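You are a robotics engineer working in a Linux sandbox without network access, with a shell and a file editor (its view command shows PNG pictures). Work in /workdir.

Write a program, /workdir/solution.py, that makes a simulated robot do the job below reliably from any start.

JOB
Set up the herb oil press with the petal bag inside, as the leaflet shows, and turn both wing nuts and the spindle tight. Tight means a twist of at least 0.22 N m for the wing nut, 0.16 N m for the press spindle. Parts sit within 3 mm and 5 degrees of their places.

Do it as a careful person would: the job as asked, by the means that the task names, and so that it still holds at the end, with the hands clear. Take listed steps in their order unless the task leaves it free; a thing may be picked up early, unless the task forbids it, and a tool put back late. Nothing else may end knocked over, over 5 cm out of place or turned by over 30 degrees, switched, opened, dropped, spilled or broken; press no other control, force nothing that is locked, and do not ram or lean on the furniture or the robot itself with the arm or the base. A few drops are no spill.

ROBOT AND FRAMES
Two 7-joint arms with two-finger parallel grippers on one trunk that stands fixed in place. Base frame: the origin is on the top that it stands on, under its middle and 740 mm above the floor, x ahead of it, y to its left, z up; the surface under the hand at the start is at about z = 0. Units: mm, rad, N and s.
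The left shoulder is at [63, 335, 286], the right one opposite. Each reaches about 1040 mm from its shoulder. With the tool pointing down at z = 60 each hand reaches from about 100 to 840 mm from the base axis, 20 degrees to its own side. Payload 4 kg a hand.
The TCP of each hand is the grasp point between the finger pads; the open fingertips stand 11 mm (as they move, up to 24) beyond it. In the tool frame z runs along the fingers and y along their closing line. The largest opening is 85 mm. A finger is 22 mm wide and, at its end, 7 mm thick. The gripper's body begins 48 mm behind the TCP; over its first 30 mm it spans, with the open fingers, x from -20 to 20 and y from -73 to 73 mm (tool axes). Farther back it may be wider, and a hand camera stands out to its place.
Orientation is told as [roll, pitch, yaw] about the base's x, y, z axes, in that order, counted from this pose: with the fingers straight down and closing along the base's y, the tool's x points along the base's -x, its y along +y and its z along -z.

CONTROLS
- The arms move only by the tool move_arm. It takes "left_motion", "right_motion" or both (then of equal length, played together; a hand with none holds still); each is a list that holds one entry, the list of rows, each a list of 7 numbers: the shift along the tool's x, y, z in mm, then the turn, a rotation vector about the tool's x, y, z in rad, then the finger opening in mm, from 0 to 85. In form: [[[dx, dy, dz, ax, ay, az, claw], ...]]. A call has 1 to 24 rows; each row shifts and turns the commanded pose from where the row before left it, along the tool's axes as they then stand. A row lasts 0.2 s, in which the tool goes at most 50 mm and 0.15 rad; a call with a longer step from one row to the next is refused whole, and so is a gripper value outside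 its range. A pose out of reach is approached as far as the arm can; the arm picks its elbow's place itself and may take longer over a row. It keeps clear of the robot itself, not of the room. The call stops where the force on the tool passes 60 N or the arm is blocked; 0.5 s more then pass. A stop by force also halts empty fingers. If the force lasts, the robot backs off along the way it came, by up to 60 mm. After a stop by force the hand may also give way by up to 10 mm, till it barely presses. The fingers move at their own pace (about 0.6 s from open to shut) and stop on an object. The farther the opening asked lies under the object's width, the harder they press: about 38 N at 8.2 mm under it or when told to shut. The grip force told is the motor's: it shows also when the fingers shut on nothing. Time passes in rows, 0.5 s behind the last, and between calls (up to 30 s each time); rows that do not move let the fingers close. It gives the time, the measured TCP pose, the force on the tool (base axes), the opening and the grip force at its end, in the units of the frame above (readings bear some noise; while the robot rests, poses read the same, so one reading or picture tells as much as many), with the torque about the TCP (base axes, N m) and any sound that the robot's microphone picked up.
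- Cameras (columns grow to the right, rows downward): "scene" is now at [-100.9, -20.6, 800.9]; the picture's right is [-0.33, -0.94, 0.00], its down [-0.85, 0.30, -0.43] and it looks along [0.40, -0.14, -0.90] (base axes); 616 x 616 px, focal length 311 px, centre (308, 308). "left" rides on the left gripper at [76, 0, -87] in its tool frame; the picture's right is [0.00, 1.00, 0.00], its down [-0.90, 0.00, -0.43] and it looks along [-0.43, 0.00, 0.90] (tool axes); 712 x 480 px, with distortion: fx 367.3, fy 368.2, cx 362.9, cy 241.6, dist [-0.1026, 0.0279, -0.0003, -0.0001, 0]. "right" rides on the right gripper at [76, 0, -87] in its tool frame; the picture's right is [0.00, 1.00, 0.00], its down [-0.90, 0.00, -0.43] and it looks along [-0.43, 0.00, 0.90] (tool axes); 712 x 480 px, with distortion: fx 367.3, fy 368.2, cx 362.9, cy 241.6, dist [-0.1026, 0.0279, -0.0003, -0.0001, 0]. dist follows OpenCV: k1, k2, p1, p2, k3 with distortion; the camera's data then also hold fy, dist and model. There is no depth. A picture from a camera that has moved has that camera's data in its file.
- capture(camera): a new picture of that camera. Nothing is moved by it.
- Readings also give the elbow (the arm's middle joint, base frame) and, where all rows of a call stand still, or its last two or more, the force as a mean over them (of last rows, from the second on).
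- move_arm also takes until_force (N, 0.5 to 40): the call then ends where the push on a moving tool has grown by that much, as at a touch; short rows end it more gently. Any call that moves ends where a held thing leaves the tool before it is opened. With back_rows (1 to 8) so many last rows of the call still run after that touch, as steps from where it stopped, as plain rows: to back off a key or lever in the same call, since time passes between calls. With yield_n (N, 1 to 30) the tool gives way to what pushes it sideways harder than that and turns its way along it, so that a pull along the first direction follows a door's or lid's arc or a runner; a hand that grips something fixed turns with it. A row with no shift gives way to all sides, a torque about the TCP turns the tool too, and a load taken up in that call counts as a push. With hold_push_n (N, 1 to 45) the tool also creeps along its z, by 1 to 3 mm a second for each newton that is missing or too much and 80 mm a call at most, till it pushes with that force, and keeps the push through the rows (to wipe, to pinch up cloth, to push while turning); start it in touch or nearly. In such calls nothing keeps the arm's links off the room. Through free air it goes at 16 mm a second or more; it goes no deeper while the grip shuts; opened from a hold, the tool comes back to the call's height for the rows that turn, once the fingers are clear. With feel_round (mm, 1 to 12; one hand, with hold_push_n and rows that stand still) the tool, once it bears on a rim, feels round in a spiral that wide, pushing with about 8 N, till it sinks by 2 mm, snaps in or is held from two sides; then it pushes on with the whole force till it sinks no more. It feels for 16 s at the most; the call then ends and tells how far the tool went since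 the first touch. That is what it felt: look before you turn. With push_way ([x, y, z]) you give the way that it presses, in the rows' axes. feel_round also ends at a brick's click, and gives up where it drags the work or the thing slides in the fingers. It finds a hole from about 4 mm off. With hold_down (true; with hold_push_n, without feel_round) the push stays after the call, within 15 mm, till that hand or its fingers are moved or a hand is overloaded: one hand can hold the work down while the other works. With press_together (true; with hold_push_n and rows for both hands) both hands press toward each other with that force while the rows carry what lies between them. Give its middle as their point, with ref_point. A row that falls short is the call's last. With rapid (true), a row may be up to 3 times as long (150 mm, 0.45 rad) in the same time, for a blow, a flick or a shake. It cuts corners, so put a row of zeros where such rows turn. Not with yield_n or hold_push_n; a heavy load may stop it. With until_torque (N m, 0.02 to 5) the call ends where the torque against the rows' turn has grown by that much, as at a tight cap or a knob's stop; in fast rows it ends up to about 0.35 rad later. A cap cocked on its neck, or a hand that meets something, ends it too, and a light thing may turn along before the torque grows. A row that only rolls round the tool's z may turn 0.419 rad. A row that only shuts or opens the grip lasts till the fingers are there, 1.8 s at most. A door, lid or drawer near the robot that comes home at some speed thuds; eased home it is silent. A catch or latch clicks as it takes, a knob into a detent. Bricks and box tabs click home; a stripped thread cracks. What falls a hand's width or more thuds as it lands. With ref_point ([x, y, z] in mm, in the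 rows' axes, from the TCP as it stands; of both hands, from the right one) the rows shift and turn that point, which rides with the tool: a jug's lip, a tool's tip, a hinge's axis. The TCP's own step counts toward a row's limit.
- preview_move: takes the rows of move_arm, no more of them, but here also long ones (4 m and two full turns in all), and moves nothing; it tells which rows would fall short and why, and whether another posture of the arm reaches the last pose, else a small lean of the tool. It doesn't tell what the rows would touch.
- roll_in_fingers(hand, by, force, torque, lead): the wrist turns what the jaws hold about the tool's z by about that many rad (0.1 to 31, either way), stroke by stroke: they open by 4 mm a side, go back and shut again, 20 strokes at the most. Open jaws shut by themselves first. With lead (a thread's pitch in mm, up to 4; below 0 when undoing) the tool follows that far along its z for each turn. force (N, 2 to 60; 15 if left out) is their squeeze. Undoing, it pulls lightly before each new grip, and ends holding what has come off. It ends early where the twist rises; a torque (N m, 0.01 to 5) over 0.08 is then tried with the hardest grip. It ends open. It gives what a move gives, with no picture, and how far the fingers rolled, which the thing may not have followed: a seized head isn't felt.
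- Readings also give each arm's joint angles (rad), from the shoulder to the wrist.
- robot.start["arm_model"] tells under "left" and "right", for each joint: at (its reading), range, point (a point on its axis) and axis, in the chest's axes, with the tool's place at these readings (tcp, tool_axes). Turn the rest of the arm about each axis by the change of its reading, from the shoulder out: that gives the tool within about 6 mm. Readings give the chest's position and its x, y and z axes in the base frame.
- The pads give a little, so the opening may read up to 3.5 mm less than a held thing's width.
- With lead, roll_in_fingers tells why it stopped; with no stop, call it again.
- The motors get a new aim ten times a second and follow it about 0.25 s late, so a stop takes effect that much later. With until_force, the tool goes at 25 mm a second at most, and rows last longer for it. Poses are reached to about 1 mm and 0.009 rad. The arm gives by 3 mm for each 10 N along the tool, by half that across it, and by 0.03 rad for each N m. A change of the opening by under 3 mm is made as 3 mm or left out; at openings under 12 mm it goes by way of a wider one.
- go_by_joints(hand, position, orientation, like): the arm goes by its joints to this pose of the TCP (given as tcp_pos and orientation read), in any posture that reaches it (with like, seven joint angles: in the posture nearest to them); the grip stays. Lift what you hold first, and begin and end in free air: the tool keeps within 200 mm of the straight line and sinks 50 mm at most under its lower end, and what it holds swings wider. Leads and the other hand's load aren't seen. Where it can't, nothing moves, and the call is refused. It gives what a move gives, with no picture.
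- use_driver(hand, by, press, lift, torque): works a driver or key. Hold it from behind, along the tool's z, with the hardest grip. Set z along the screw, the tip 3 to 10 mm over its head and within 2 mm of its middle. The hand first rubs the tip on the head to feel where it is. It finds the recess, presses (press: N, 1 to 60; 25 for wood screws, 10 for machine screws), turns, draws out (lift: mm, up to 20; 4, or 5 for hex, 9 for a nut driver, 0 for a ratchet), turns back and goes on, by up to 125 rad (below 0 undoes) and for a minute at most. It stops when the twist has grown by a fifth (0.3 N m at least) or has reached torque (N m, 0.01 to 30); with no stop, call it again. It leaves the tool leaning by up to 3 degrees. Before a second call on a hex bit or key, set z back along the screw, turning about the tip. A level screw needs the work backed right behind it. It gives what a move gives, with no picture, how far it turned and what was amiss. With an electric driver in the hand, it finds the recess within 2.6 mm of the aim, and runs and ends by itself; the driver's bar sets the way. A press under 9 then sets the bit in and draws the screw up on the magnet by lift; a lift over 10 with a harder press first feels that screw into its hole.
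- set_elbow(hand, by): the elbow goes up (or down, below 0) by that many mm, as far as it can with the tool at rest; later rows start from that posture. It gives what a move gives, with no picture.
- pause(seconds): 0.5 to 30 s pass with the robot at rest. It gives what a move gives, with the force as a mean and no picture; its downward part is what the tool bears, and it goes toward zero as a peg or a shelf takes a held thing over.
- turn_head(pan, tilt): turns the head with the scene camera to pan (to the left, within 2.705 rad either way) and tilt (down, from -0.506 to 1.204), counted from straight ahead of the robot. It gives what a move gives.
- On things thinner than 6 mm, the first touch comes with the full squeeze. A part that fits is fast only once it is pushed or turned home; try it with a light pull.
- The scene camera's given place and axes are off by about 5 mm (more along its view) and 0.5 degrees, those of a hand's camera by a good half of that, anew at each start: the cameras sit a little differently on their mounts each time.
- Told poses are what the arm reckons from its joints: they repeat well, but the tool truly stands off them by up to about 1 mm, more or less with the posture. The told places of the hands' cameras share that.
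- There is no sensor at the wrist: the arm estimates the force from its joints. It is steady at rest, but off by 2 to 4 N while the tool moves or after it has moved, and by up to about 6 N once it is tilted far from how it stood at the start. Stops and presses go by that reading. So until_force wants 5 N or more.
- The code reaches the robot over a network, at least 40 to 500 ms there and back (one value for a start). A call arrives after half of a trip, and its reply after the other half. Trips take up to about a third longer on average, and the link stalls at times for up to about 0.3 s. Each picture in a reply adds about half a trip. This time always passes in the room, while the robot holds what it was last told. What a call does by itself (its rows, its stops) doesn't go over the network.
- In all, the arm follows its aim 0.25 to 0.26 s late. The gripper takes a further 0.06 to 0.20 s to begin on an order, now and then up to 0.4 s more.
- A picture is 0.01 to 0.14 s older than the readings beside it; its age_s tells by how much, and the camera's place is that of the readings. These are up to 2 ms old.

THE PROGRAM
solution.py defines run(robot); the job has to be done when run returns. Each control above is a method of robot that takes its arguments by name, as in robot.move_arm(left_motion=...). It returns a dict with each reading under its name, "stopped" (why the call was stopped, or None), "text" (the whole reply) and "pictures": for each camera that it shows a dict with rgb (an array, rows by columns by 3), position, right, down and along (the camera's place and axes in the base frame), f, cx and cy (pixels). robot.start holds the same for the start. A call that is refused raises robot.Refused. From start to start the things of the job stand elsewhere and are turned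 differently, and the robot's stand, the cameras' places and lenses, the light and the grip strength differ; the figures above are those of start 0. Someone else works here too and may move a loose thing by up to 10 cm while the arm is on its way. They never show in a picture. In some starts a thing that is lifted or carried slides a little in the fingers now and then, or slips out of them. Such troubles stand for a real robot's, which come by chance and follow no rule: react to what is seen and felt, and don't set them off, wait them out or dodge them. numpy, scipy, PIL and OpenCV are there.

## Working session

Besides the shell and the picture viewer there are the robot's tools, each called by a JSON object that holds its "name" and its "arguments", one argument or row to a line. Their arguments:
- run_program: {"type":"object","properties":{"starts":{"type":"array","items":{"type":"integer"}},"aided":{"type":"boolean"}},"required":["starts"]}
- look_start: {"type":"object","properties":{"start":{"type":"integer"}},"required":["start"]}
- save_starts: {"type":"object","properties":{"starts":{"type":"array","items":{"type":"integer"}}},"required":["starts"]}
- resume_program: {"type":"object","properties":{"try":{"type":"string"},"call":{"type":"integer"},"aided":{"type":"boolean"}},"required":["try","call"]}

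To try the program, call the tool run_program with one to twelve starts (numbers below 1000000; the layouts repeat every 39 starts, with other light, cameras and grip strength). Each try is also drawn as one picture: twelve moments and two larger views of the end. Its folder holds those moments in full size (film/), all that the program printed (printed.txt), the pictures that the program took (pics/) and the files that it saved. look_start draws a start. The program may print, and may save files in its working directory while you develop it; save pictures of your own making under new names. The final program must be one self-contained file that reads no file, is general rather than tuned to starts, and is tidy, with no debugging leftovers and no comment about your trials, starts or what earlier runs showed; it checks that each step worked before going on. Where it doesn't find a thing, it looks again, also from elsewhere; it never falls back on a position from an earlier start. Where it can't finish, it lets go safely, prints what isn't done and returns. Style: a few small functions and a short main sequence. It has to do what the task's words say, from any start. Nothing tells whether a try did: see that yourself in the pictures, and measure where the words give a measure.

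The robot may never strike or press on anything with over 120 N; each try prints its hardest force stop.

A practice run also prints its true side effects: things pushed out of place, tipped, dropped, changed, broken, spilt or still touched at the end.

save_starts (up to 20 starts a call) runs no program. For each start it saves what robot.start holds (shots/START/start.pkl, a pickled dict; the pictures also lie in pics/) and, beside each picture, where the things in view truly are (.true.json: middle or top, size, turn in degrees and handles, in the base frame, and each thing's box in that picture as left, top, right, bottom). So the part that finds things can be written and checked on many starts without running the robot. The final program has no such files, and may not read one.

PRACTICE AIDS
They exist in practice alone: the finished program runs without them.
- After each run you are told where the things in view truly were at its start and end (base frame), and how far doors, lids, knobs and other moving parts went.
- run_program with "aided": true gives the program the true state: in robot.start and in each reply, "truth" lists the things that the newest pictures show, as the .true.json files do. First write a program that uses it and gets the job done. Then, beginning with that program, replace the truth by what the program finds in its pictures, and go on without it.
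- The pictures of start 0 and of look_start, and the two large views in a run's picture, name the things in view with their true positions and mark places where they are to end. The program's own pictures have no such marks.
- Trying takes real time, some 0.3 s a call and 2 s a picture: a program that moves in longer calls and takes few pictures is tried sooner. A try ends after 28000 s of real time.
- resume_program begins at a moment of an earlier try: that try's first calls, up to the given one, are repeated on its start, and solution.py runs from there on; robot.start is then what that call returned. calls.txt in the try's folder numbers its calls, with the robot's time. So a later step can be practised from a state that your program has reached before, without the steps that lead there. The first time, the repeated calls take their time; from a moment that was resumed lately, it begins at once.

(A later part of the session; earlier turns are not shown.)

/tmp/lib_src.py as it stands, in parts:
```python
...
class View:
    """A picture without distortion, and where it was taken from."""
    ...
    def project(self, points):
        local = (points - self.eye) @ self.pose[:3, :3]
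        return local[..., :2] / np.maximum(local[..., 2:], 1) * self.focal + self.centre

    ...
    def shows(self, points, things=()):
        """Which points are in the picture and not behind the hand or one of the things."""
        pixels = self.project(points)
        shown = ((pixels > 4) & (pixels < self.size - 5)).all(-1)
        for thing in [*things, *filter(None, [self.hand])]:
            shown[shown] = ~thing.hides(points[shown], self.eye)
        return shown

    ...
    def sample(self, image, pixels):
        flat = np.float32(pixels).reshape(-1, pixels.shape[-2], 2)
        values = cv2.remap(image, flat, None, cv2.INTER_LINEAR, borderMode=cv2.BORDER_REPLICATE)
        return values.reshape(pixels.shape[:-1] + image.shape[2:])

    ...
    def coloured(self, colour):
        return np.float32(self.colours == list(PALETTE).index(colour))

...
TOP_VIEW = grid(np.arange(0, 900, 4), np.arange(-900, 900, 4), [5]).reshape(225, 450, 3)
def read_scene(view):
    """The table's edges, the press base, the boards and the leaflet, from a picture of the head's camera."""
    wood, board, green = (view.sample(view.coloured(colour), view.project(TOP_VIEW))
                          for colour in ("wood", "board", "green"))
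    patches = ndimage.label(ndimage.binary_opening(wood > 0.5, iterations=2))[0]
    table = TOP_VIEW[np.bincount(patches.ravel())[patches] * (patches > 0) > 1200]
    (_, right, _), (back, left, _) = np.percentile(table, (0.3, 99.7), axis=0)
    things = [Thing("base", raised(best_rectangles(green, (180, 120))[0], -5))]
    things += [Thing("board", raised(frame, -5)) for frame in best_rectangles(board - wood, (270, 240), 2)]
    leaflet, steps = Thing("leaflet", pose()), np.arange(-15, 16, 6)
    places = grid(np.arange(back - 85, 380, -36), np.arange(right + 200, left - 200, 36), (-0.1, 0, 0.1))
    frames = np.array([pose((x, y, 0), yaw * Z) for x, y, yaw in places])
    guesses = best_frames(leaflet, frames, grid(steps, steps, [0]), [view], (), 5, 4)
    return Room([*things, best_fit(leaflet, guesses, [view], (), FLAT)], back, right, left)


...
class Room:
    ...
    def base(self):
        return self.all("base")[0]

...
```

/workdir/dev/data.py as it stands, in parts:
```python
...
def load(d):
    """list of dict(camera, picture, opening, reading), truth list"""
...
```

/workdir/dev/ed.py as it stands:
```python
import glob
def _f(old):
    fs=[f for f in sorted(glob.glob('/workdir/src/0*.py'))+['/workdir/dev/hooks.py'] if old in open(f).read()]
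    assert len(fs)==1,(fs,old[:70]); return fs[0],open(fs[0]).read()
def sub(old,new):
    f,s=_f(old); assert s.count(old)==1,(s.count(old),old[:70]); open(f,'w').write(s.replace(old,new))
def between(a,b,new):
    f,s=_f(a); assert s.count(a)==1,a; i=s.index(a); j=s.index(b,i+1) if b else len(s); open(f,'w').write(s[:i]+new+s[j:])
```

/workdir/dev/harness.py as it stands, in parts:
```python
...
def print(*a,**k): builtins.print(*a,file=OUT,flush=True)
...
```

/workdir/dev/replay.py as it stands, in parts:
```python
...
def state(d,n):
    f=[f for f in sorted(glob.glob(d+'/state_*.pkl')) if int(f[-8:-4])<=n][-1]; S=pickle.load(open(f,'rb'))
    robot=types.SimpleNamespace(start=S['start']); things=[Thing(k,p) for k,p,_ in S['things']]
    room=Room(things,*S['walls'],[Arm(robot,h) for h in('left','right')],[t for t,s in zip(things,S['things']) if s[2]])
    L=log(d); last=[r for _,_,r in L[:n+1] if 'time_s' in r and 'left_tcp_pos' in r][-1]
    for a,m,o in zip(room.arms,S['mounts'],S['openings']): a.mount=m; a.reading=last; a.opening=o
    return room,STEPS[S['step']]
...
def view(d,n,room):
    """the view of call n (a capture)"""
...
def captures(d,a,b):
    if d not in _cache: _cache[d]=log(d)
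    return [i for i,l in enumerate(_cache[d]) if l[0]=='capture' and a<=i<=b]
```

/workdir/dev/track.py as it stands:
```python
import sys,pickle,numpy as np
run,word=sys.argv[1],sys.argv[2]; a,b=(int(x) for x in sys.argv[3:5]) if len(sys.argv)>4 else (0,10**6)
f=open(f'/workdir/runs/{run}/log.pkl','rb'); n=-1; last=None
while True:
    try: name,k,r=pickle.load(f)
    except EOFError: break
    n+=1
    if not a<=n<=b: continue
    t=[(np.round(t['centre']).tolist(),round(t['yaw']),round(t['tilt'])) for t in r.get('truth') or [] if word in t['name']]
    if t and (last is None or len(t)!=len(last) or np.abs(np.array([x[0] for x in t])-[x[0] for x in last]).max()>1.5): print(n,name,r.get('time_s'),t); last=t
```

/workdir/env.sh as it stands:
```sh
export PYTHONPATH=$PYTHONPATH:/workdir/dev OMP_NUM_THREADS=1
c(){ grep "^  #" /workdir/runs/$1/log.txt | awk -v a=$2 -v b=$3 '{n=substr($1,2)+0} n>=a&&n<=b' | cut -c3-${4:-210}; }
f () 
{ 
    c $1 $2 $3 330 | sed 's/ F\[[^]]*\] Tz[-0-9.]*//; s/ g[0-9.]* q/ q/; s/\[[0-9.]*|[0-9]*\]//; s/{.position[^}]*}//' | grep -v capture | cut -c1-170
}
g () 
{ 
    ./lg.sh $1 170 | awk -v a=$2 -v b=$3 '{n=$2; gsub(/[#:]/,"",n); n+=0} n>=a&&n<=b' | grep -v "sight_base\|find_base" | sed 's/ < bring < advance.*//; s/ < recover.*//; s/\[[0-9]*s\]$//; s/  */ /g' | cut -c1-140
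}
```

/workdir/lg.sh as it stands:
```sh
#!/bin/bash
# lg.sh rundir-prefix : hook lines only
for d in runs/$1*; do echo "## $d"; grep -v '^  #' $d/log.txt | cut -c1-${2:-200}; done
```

View /workdir/v/a.png

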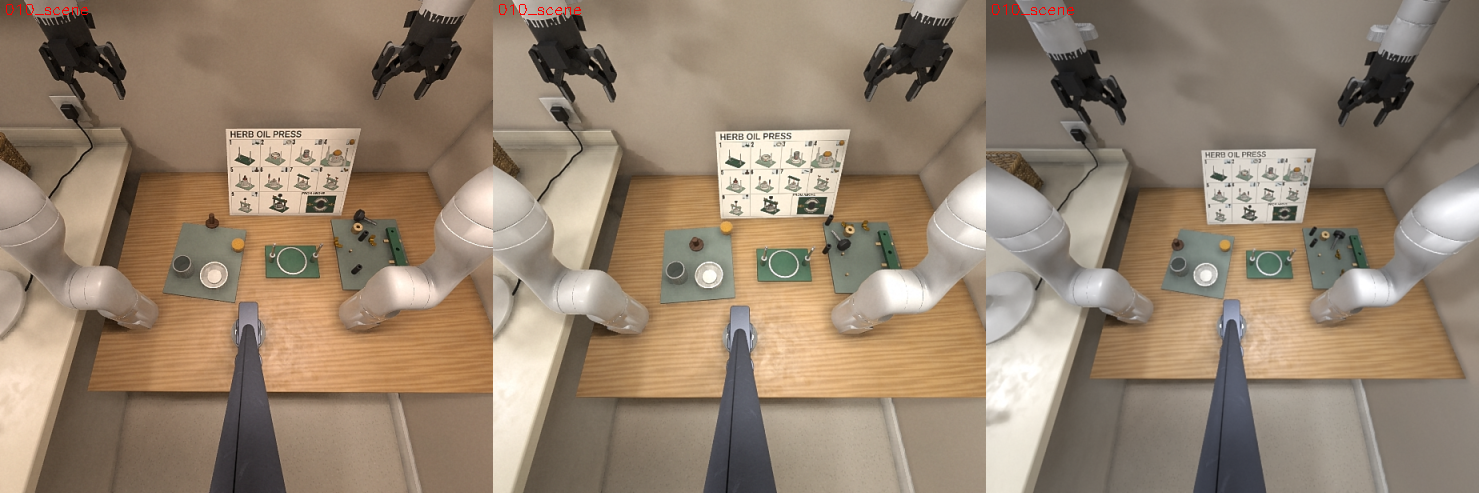

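```bash
cd /workdir && . ./env.sh && cat > /tmp/w3.py <<'E'
from replay import *
import types
ims=[]
for d in ('044_start3016','044_start3017','041_start2005','044_start3018'):
    d='/workdir/runs/'+d; room,_=state(d,60); c=captures(d,0,60)[0]; v=view(d,c,room)
    px=v.project(TOP_VIEW); top=v.sample(v.smooth,px)[...,::-1].astype('u1'); wood=v.sample(v.coloured('wood'),px)
    r=read_scene(v); print(d[-4:],r.back,r.right,r.left,room.right)
    ims.append(np.vstack([top[::-1,::-1],np.dstack([wood[::-1,::-1]*255]*3).astype('u1')]))
cv2.imwrite('/workdir/v/a.png',np.hstack(ims))
E
python /tmp/w3.py
```

```text
3016 656.0 -856.0 440.0 -831.0
3017 644.0 -852.0 448.0 -827.0
2005 640.0 -833.6479999999999 460.0 -783.6479999999999
3018 632.0 -744.0 456.0 -738.0
```

View /workdir/v/a.png

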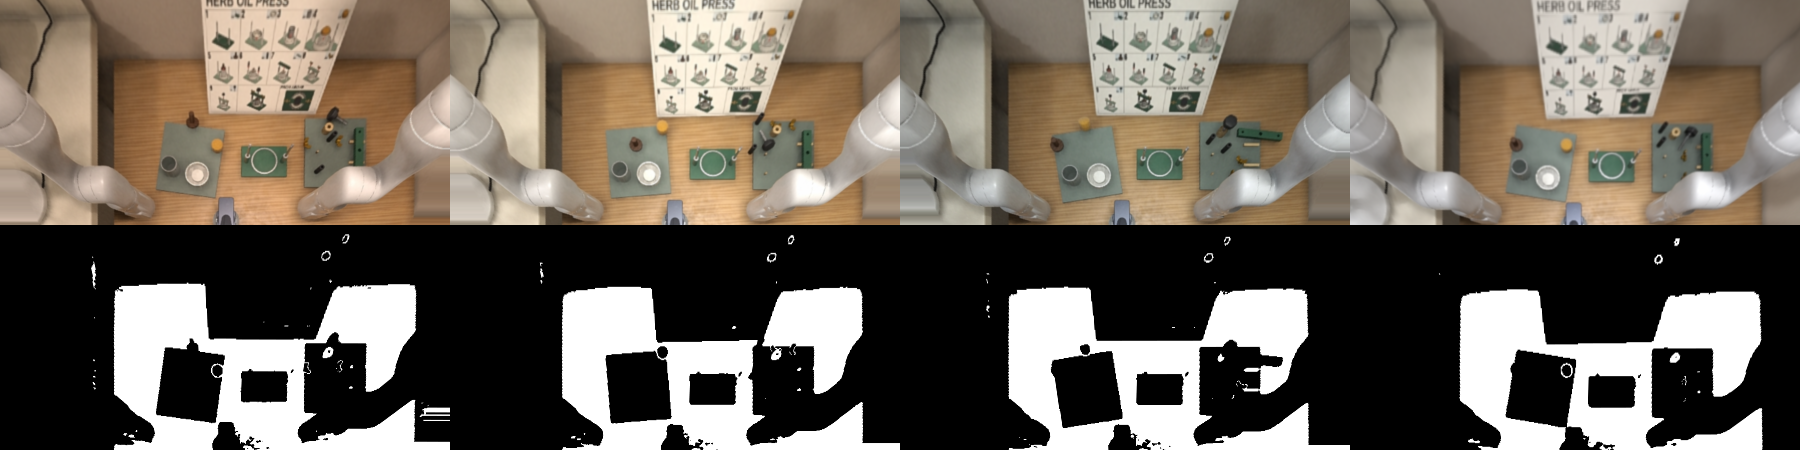

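```bash
cd /workdir && . ./env.sh && python - <<'E'
from ed import *
sub('''    wood, board, green = (view.sample(view.coloured(colour), view.project(TOP_VIEW))
''','''    wood, board, green = (view.sample(view.coloured(colour), view.project(TOP_VIEW)) * view.shows(TOP_VIEW)
''')
E
cat > /tmp/w4.py <<'E'
from lib import *
import json,os
out=[];seen=set()
for d in sorted(glob.glob('/workdir/runs/0[34]*'),reverse=True):
    st=d.split('start')[1]
    fs=[f for f in sorted(glob.glob(d+'/pics/*_scene.png')) if '/000_' not in f]
    if st in seen or not fs or int(os.path.basename(fs[0]).split('_')[0])>20: continue
    seen.add(st); p=json.load(open(fs[0][:-3]+'json')); p['rgb']=cv2.imread(fs[0])[...,::-1].copy()
    r=read_scene(View(p)); b=r.base.middle; by=round((b[1]-2)/50)*50+2
    out.append((int(st),r.back,r.right-by,r.left-by,b[0]-238,b[1]-by,p['f']))
out=np.array(out); np.set_printoptions(precision=0,suppress=True); print(len(out)); print(out.min(0)); print(np.median(out,0)); print(out.max(0))
E
python /tmp/w4.py
```

```text
86
[  39.  616. -612.  568.  -14.  -12.  230.]
[ 109.  640. -591.  592.    2.    0.  276.]
[3024.  664. -568.  612.   18.   12.  318.]
```

```bash
cd /workdir && . ./env.sh && grep -c "leant on\|hardest press" runs/03[2-7]*/log.txt runs/04*/log.txt | grep -v ":0" ; grep -h -o "{'[a-z ]*'\?[a-z ,]*" runs/04[134]*/log.txt | sort | uniq -c | sort -rn | head -12; python dev/track.py 044_start3013 "dish board"; g 044_start3013 130 200 | cut -c1-130; g 044_start3021 0 100 | cut -c1-150
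```

```text
runs/043_start3002/log.txt:42
runs/044_start3016/log.txt:444
runs/044_start3017/log.txt:564
   2297 {'until
   1028 {'by'
    943 {'hardest press of base,trunk or arm so far
    154 {'position'
    103 {'the right forearm leant on something,up to 
     49 {'fingers rolled'
     45 {'hold
     43 {'the right tool went since the first touch'
     28 {'pan'
     11 {'heard'
      2 {'the right wrist leant on something,up to 
      2 {'the right upper arm leant on something,up to 
9 move_arm 24.7 [([261.0, 178.0, 5.0], -88, 0)]
400 move_arm 735.2 [([268.0, 188.0, 4.0], -86, 0)]
confirm #131 [239. -98. 40.] err[-0.6 0.5 0.1] t0/0 local [-0.2 1.9 0. ] 
confirm #136 [237. -98. 40.] err[-0.2 0.3 0.5] t0/0 local [-0.1 -0.7 0. ] 
carry_out #136 ==== bag done t=237.8 real=297 
next_move #136 piston fit 5 left w20/36 tilt 16>0 to [237. -99. 58.] 
TROUBLE #144: the piston is not where it was @ inspect
look_again #193 cro[ 372 -460 19] nut[ 362 -265 19] nut[ 185 -359 21] spi[ 377 -327 26] sle[ 315 -267 35] sle[ 269 -283 35] pis[46
next_move #193 piston fit 5 left w20/36 tilt 1>0 to [237. -99. 58.] 
## runs/044_start3021
get_ready #51 cro[ 305 -510 25] pis[380 43 32] bag[297 247 28] nut[ 416 -473 8] nut[ 183 -435 20] cyl[402 156 38] spi[ 355 -352 23] sle[ 367
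TROUBLE #51: no dish was seen @ bring < advance < carry_out < _run_code < _run_module_as_main
look_again #89 cro[ 305 -510 25] pis[380 43 32] bag[297 247 28] nut[ 416 -473 8] nut[ 183 -435 20] cyl[402 156 38] spi[ 355 -352 23] sle[ 36
next_move #89 dish fit 7 left w4.5/20.5 tilt 14>7 to [ 237. -149. 12.] 
inspect #98 dish [199. 93. 23.] err[-0.7 0.9 0.7] t0/0 moved 2.7 sup 0.77 
next_move #98 dish fit 5 right w4.5/20.5 tilt 0>0 to [ 237. -149. 12.] 
```

```bash
cd /workdir && . ./env.sh && grep "hardest press\|leant" runs/043_start3002/log.txt | head -3 | cut -c1-420; grep "hardest press" runs/043_start3002/log.txt | tail -1 | grep -o "hardest.*"; g 044_start3013 385 402 | cut -c1-130; f 044_start3013 396 401 | cut -c1-150
```

```text
  #929 t1693.9 r 6 {'until_force': 6} p[369.8,-307.7,134.1] o[0.011,0.892,-1.19] F[0.2,1.8,-2.4] Tz-0.18 op35.0/45.1 g27.4 q[-0.9,0.8,-0.6,1.8,-0.2,1.2,2.4] stopped in row 6 (right hand): the arm was blocked (upper arm on something outside); the commanded pose is now the measured one {'the right upper arm leant on something,up to 73 N': '','hardest press of base,trunk or arm so far': '72 N','stops so far': 1} [2.8|20
  #930 t1694.7 r 1  p[369.8,-307.1,142.2] o[0.012,0.89,-1.188] F[0.2,1.9,-2.7] Tz-0.15 op35.0/45.1 g27.1 q[-0.9,0.8,-0.6,1.8,-0.2,1.2,2.4]  {'hardest press of base,trunk or arm so far': '72 N','stops so far': 1} [0.9|2100]
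  #932 t1695.7 r 1  p[368.6,-305.2,142.7] o[-0.005,0.913,-1.202] F[1.1,2.0,-2.0] Tz0.09 op35.0/45.1 g27.5 q[-0.9,0.8,-0.6,1.8,-0.3,1.2,2.4]  {'hardest press of base,trunk or arm so far': '72 N','stops so far': 1} [1.2|2102]
hardest press of base,trunk or arm so far': '72 N','stops so far': 2} [0.6|2308]
inspect #392 nut [330. 103. 19.] err[0.5 0.3 0.5] t88/90 moved 1.0 sup 0.81 
next_move #392 nut stand 25 left w41.5/57.5 tilt 43>45 to [360. 192. 9.] 
TROUBLE #401: the left arm did not get through: stopped in row 4 (left hand): the held thing left the tool; the commanded pose is 
#396 t731.2 l 11 {'until_force': 8} p[331.1,86.8,32.8] o[-0.105,-0.777,1.857] op57.5/58.3 q[1.1,1.0,0.2,1.5,0.2,1.4,0.3]   
#397 t732.0 l 1  p[331.4,87.0,32.9] o[-0.112,-0.779,1.859] op57.5/59.2 q[1.1,1.0,0.2,1.5,0.2,1.4,0.3]   
#398 t732.8 l 1  p[331.6,87.5,32.7] o[-0.11,-0.778,1.86] op57.5/59.6 q[1.1,1.0,0.2,1.5,0.2,1.4,0.3]   
#399 t733.5 l 1  p[331.5,87.8,32.3] o[-0.103,-0.777,1.859] op57.5/59.9 q[1.1,1.0,0.2,1.5,0.2,1.3,0.3]   
#400 t735.2 l 1  p[332.3,93.1,34.7] o[-0.122,-0.791,1.862] op31.5/37.3 q[1.1,1.0,0.2,1.5,0.2,1.4,0.3]   
#401 t736.4 l 4  p[331.8,95.8,65.3] o[-0.129,-0.785,1.868] op31.5/31.7 q[1.1,1.0,0.3,1.5,0.2,1.4,0.3] stopped in row 4 (left hand): the held thing lef
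```

```bash
cd /workdir && . ./env.sh && wc -l src/*.py && ls runs | tail -5 && cat src/02_arm.py
```

```text
  290 src/01_shapes.py
  179 src/02_arm.py
  427 src/03_vision.py
  422 src/04_plan.py
  600 src/05_job.py
 1918 total
044_start3020
044_start3021
044_start3022
044_start3023
044_start3024


# ---------------------------------------------------------------- the arms

UPPER_ARM, FOREARM, HAND_LENGTH = 420.8, 314.3, 309.5
DOWN = pose(turn=np.pi * Y)
JOINT_LIMITS = np.array([(-2.2, 2.2), (-1.2, 1.6), (0.35, 2.47), (-1.5, 1.5), (0.3, 1.92), (-2.85, 2.85)])
WIDE_OPEN = 85
CAMERA, SIGHT = np.array([76, 0, -87]), np.array([-0.43, 0, 0.9])


def line(a, b, step=45.0, turn_step=0.14):
    """Poses along the straight way from a to b, without a."""
    turn = rotation(inverse(a) @ b)
    count = int(max(1, np.ceil(apart(a, b) / step), np.ceil(np.linalg.norm(turn) / turn_step)))
    return [pose(a[:3, 3] + share * (b[:3, 3] - a[:3, 3]), a[:3, :3] @ pose(turn=share * turn)[:3, :3])
            for share in np.arange(1, count + 1) / count]


def pointing_down(tool):
    return pose(tool[:3, 3], pose(turn=lean(tool) * unit(np.cross(Z, tool[:3, 2])))[:3, :3] @ tool[:3, :3])


class Arm:
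    """One arm.  It is planned for as a six-joint arm whose elbow stays up."""

    def __init__(self, robot, name):
        self.robot, self.name = robot, name
        self.shoulder = np.add(robot.start["chest position"], robot.start["arm_model"][name]["point"][1])
        self.side = np.sign(self.shoulder[1])
        self.home = pose((*self.shoulder[:2] + 400 * X[:2], 450), np.pi * Z) @ DOWN
        self.idle = Thing("idle arm", pose(self.shoulder * (1, 1, 0)))
        self.reading, self.opening, self.mount, self.load = robot.start, WIDE_OPEN, pose(), None

    def read(self, what):
        return np.array(self.reading[f"{self.name}_{what}"], float)

    @property
    def tool(self):
        return pose(self.read("tcp_pos"), Rotation.from_euler("xyz", self.read("orientation")).as_matrix()) @ DOWN

    def joints(self, tools):
        """Swing, shoulder, elbow and three wrist angles for tool poses."""
        wrist = tools[..., :3, 3] - HAND_LENGTH * tools[..., :3, 2] - self.shoulder
        swing = np.arctan2(wrist[..., 1], wrist[..., 0])
        elbow = np.arccos(np.clip(((wrist ** 2).sum(-1) - UPPER_ARM ** 2 - FOREARM ** 2)
                                  / (2 * UPPER_ARM * FOREARM), -1, 1))
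        shoulder = (np.arctan2(np.hypot(wrist[..., 0], wrist[..., 1]), wrist[..., 2])
                    - np.arctan2(FOREARM * np.sin(elbow), UPPER_ARM + FOREARM * np.cos(elbow)))
        forearm = Rotation.from_euler("ZY", np.c_[swing.ravel(), (shoulder + elbow).ravel()]).inv().as_matrix()
        rest = forearm.reshape(swing.shape + (3, 3)) @ tools[..., :3, :3] * (-1, -1, 1)
        return np.stack([swing, shoulder, elbow, np.arctan2(rest[..., 1, 2], rest[..., 0, 2]),
                         np.arccos(np.clip(rest[..., 2, 2], -1, 1)), np.arctan2(rest[..., 2, 1], -rest[..., 2, 0])], -1)

    def present_joints(self):
        """The joints of the present pose, with the roll on the side of its range where the wrist truly is."""
        joints = self.joints(self.tool)
        joints[5] += 2 * np.pi * np.round((self.side * self.read("joint angles")[6] - joints[5]) / (2 * np.pi))
        return joints

    def reaches(self, tools):
        return (self.beyond_limits(tools) < 0).all(-1)

    def beyond_limits(self, tools):
        joints = self.joints(tools)
        return np.maximum(JOINT_LIMITS[:, 0] - joints, joints - JOINT_LIMITS[:, 1])

    def links(self, joints):
        """The elbow's and the wrist's place."""
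        def along(angle):
            return np.stack([np.sin(angle) * np.cos(joints[..., 0]), np.sin(angle) * np.sin(joints[..., 0]),
                             np.cos(angle)], -1)
        elbow = self.shoulder + UPPER_ARM * along(joints[..., 1])
        return elbow, elbow + FOREARM * along(joints[..., 1] + joints[..., 2])

    def tool_at(self, joints):
        turn = (Rotation.from_euler("ZY", (joints[0], joints[1] + joints[2]))
                * Rotation.from_euler("ZYZ", joints[3:] + (0, 0, np.pi))).as_matrix()
        return pose(self.links(joints)[1] + HAND_LENGTH * turn[:, 2], turn)

    def swing(self, start, end):
        """Poses along the way on which all joints turn evenly, in steps that fit a row."""
        fine = np.array([self.tool_at(start + share * (end - start)) for share in np.linspace(0, 1, 21)])
        steps = inverse(fine[:-1]) @ fine[1:]
        rows = np.maximum(np.linalg.norm(steps[:, :3, 3], axis=1) / 45, np.linalg.norm(rotation(steps), axis=1) / 0.135)
        rows = np.r_[0, np.cumsum(rows + 1e-9)]
        shares = np.interp(np.linspace(0, rows[-1], int(rows[-1]) + 2)[1:], rows, np.linspace(0, 1, 21))
        return [self.tool_at(start + share * (end - start)) for share in shares]

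    def detours(self, ends):
        """Pairs of poses ever higher above a way's ends: first turned as the ends are, then pointing down."""
        lowest = max(int(ends[:, 2, 3].min()) - 1, 140 * (apart(*ends) > 150))
        for turned in (ends, [pointing_down(tool) for tool in ends]):
            tops = ends
            for height in range(lowest, 600, 30):
                higher = np.array([raised(tool, max(0, height - tool[2, 3])) for tool in turned])
                in_range = (self.beyond_limits(higher) < np.maximum(self.beyond_limits(ends), 0) + 0.04)[:, 1:5].all(1)
                in_range &= np.abs(self.joints(higher) - self.joints(ends))[:, 5] < np.pi
                tops = np.where(in_range[:, None, None], higher, tops)
                yield tops

    def rows(self, tools):
        tools = np.array([self.tool, *tools])
        steps = inverse(tools[:-1]) @ tools[1:]
        return np.c_[steps[:, :3, 3], rotation(steps), np.full(len(steps), self.opening)].tolist()

    def call(self, control, **arguments):
        try:
            self.reading = getattr(self.robot, control)(**arguments)
        except self.robot.Refused as refusal:
            raise Trouble(f"{control} was refused: {refusal}") from None
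        return self.reading["stopped"]

    def move(self, tools, **how):
        """Takes the tool through these poses; gives the reason if that was cut short."""
        tools = [step for a, b in zip([self.tool, *tools], tools) for step in line(a, b, 49, 0.148)]
        for first in range(0, len(tools), 24):
            stopped = self.call("move_arm", **{f"{self.name}_motion": [self.rows(tools[first:first + 24])]}, **how)
            if stopped:
                return stopped
        return None

    def follow(self, tools):
        """Moves through free air."""
        stopped = self.move(tools)
        if stopped or apart(self.tool, tools[-1]) > 12:
            raise Trouble(f"the {self.name} arm did not get through: {stopped or 'it fell short'}")

    def straight(self, goal, step=30.0):
        self.follow(line(self.tool, goal, step))

    def settle(self, goal, tip=(0, 0, 0)):
        """Brings a point of the tool as near to its place at a goal as the arm can; it moves in whole millimetres."""
        self.straight(goal, 15)
        for _ in range(2):
            off = (moved(goal, [tip]) - moved(self.tool, [tip]))[0]
            if np.abs(off * (1, 1, 0.7)).max() > 0.6:
                self.follow([pose(np.round(off)) @ self.tool])

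    def grip(self, opening):
        self.opening = float(np.clip(opening, 0, WIDE_OPEN))
        self.move([self.tool])
        return float(self.read("opening"))

    def roll(self, angle, then=None, **how):
        """Rolls the tool about its z; the fingers may then be given another opening."""
        count = int(np.ceil(abs(angle) / 0.41))
        rows = [[0, 0, 0, 0, 0, angle / count, self.opening]] * count
        if then is not None:
            self.opening = then
            rows.append([0, 0, 0, 0, 0, 0, then])
        return self.call("move_arm", **{f"{self.name}_motion": [rows]}, **how)

    def feel_down(self):
        """Lets a held thing that has caught on a small ledge feel its way past it, and pushes it gently home."""
        self.move([self.tool] * 3, hold_push_n=8, feel_round=2, push_way=(-self.tool[2, :3]).tolist())

    def look(self):
        picture = self.robot.capture(camera=self.name)["pictures"][self.name]
        return View(picture, self.mount, hand_model(self.tool, self.read("opening")))

    def take_posture(self, tool):
        """Goes to a pose in the posture that the arm is planned for."""
        swing, shoulder, elbow, *wrist = self.joints(tool)
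        like = [-self.side * swing, shoulder, 0, elbow, self.side * wrist[0], wrist[1], self.side * wrist[2]]
        self.call("go_by_joints", hand=self.name, position=tool[:3, 3].tolist(), like=[float(angle) for angle in like],
                  orientation=Rotation.from_matrix((tool @ DOWN)[:3, :3]).as_euler("xyz").tolist())

    def unfold(self):
        """Draws the hand up and in, and brings the arm home."""
        self.move(line(self.tool, raised(self.tool, 40)))
        self.move(line(self.tool, pose((400, np.clip(self.tool[1, 3], -450, 450), 390), self.tool[:3, :3])))
        self.take_posture(self.home)

    def raise_elbow(self, tolerance):
        """Brings the elbow back up if it has wandered to a side."""
        off = np.linalg.norm(self.links(self.joints(self.tool))[0] - self.read("elbow"))
        if off > tolerance:
            self.call("set_elbow", hand=self.name, by=min(float(off), 400))
```

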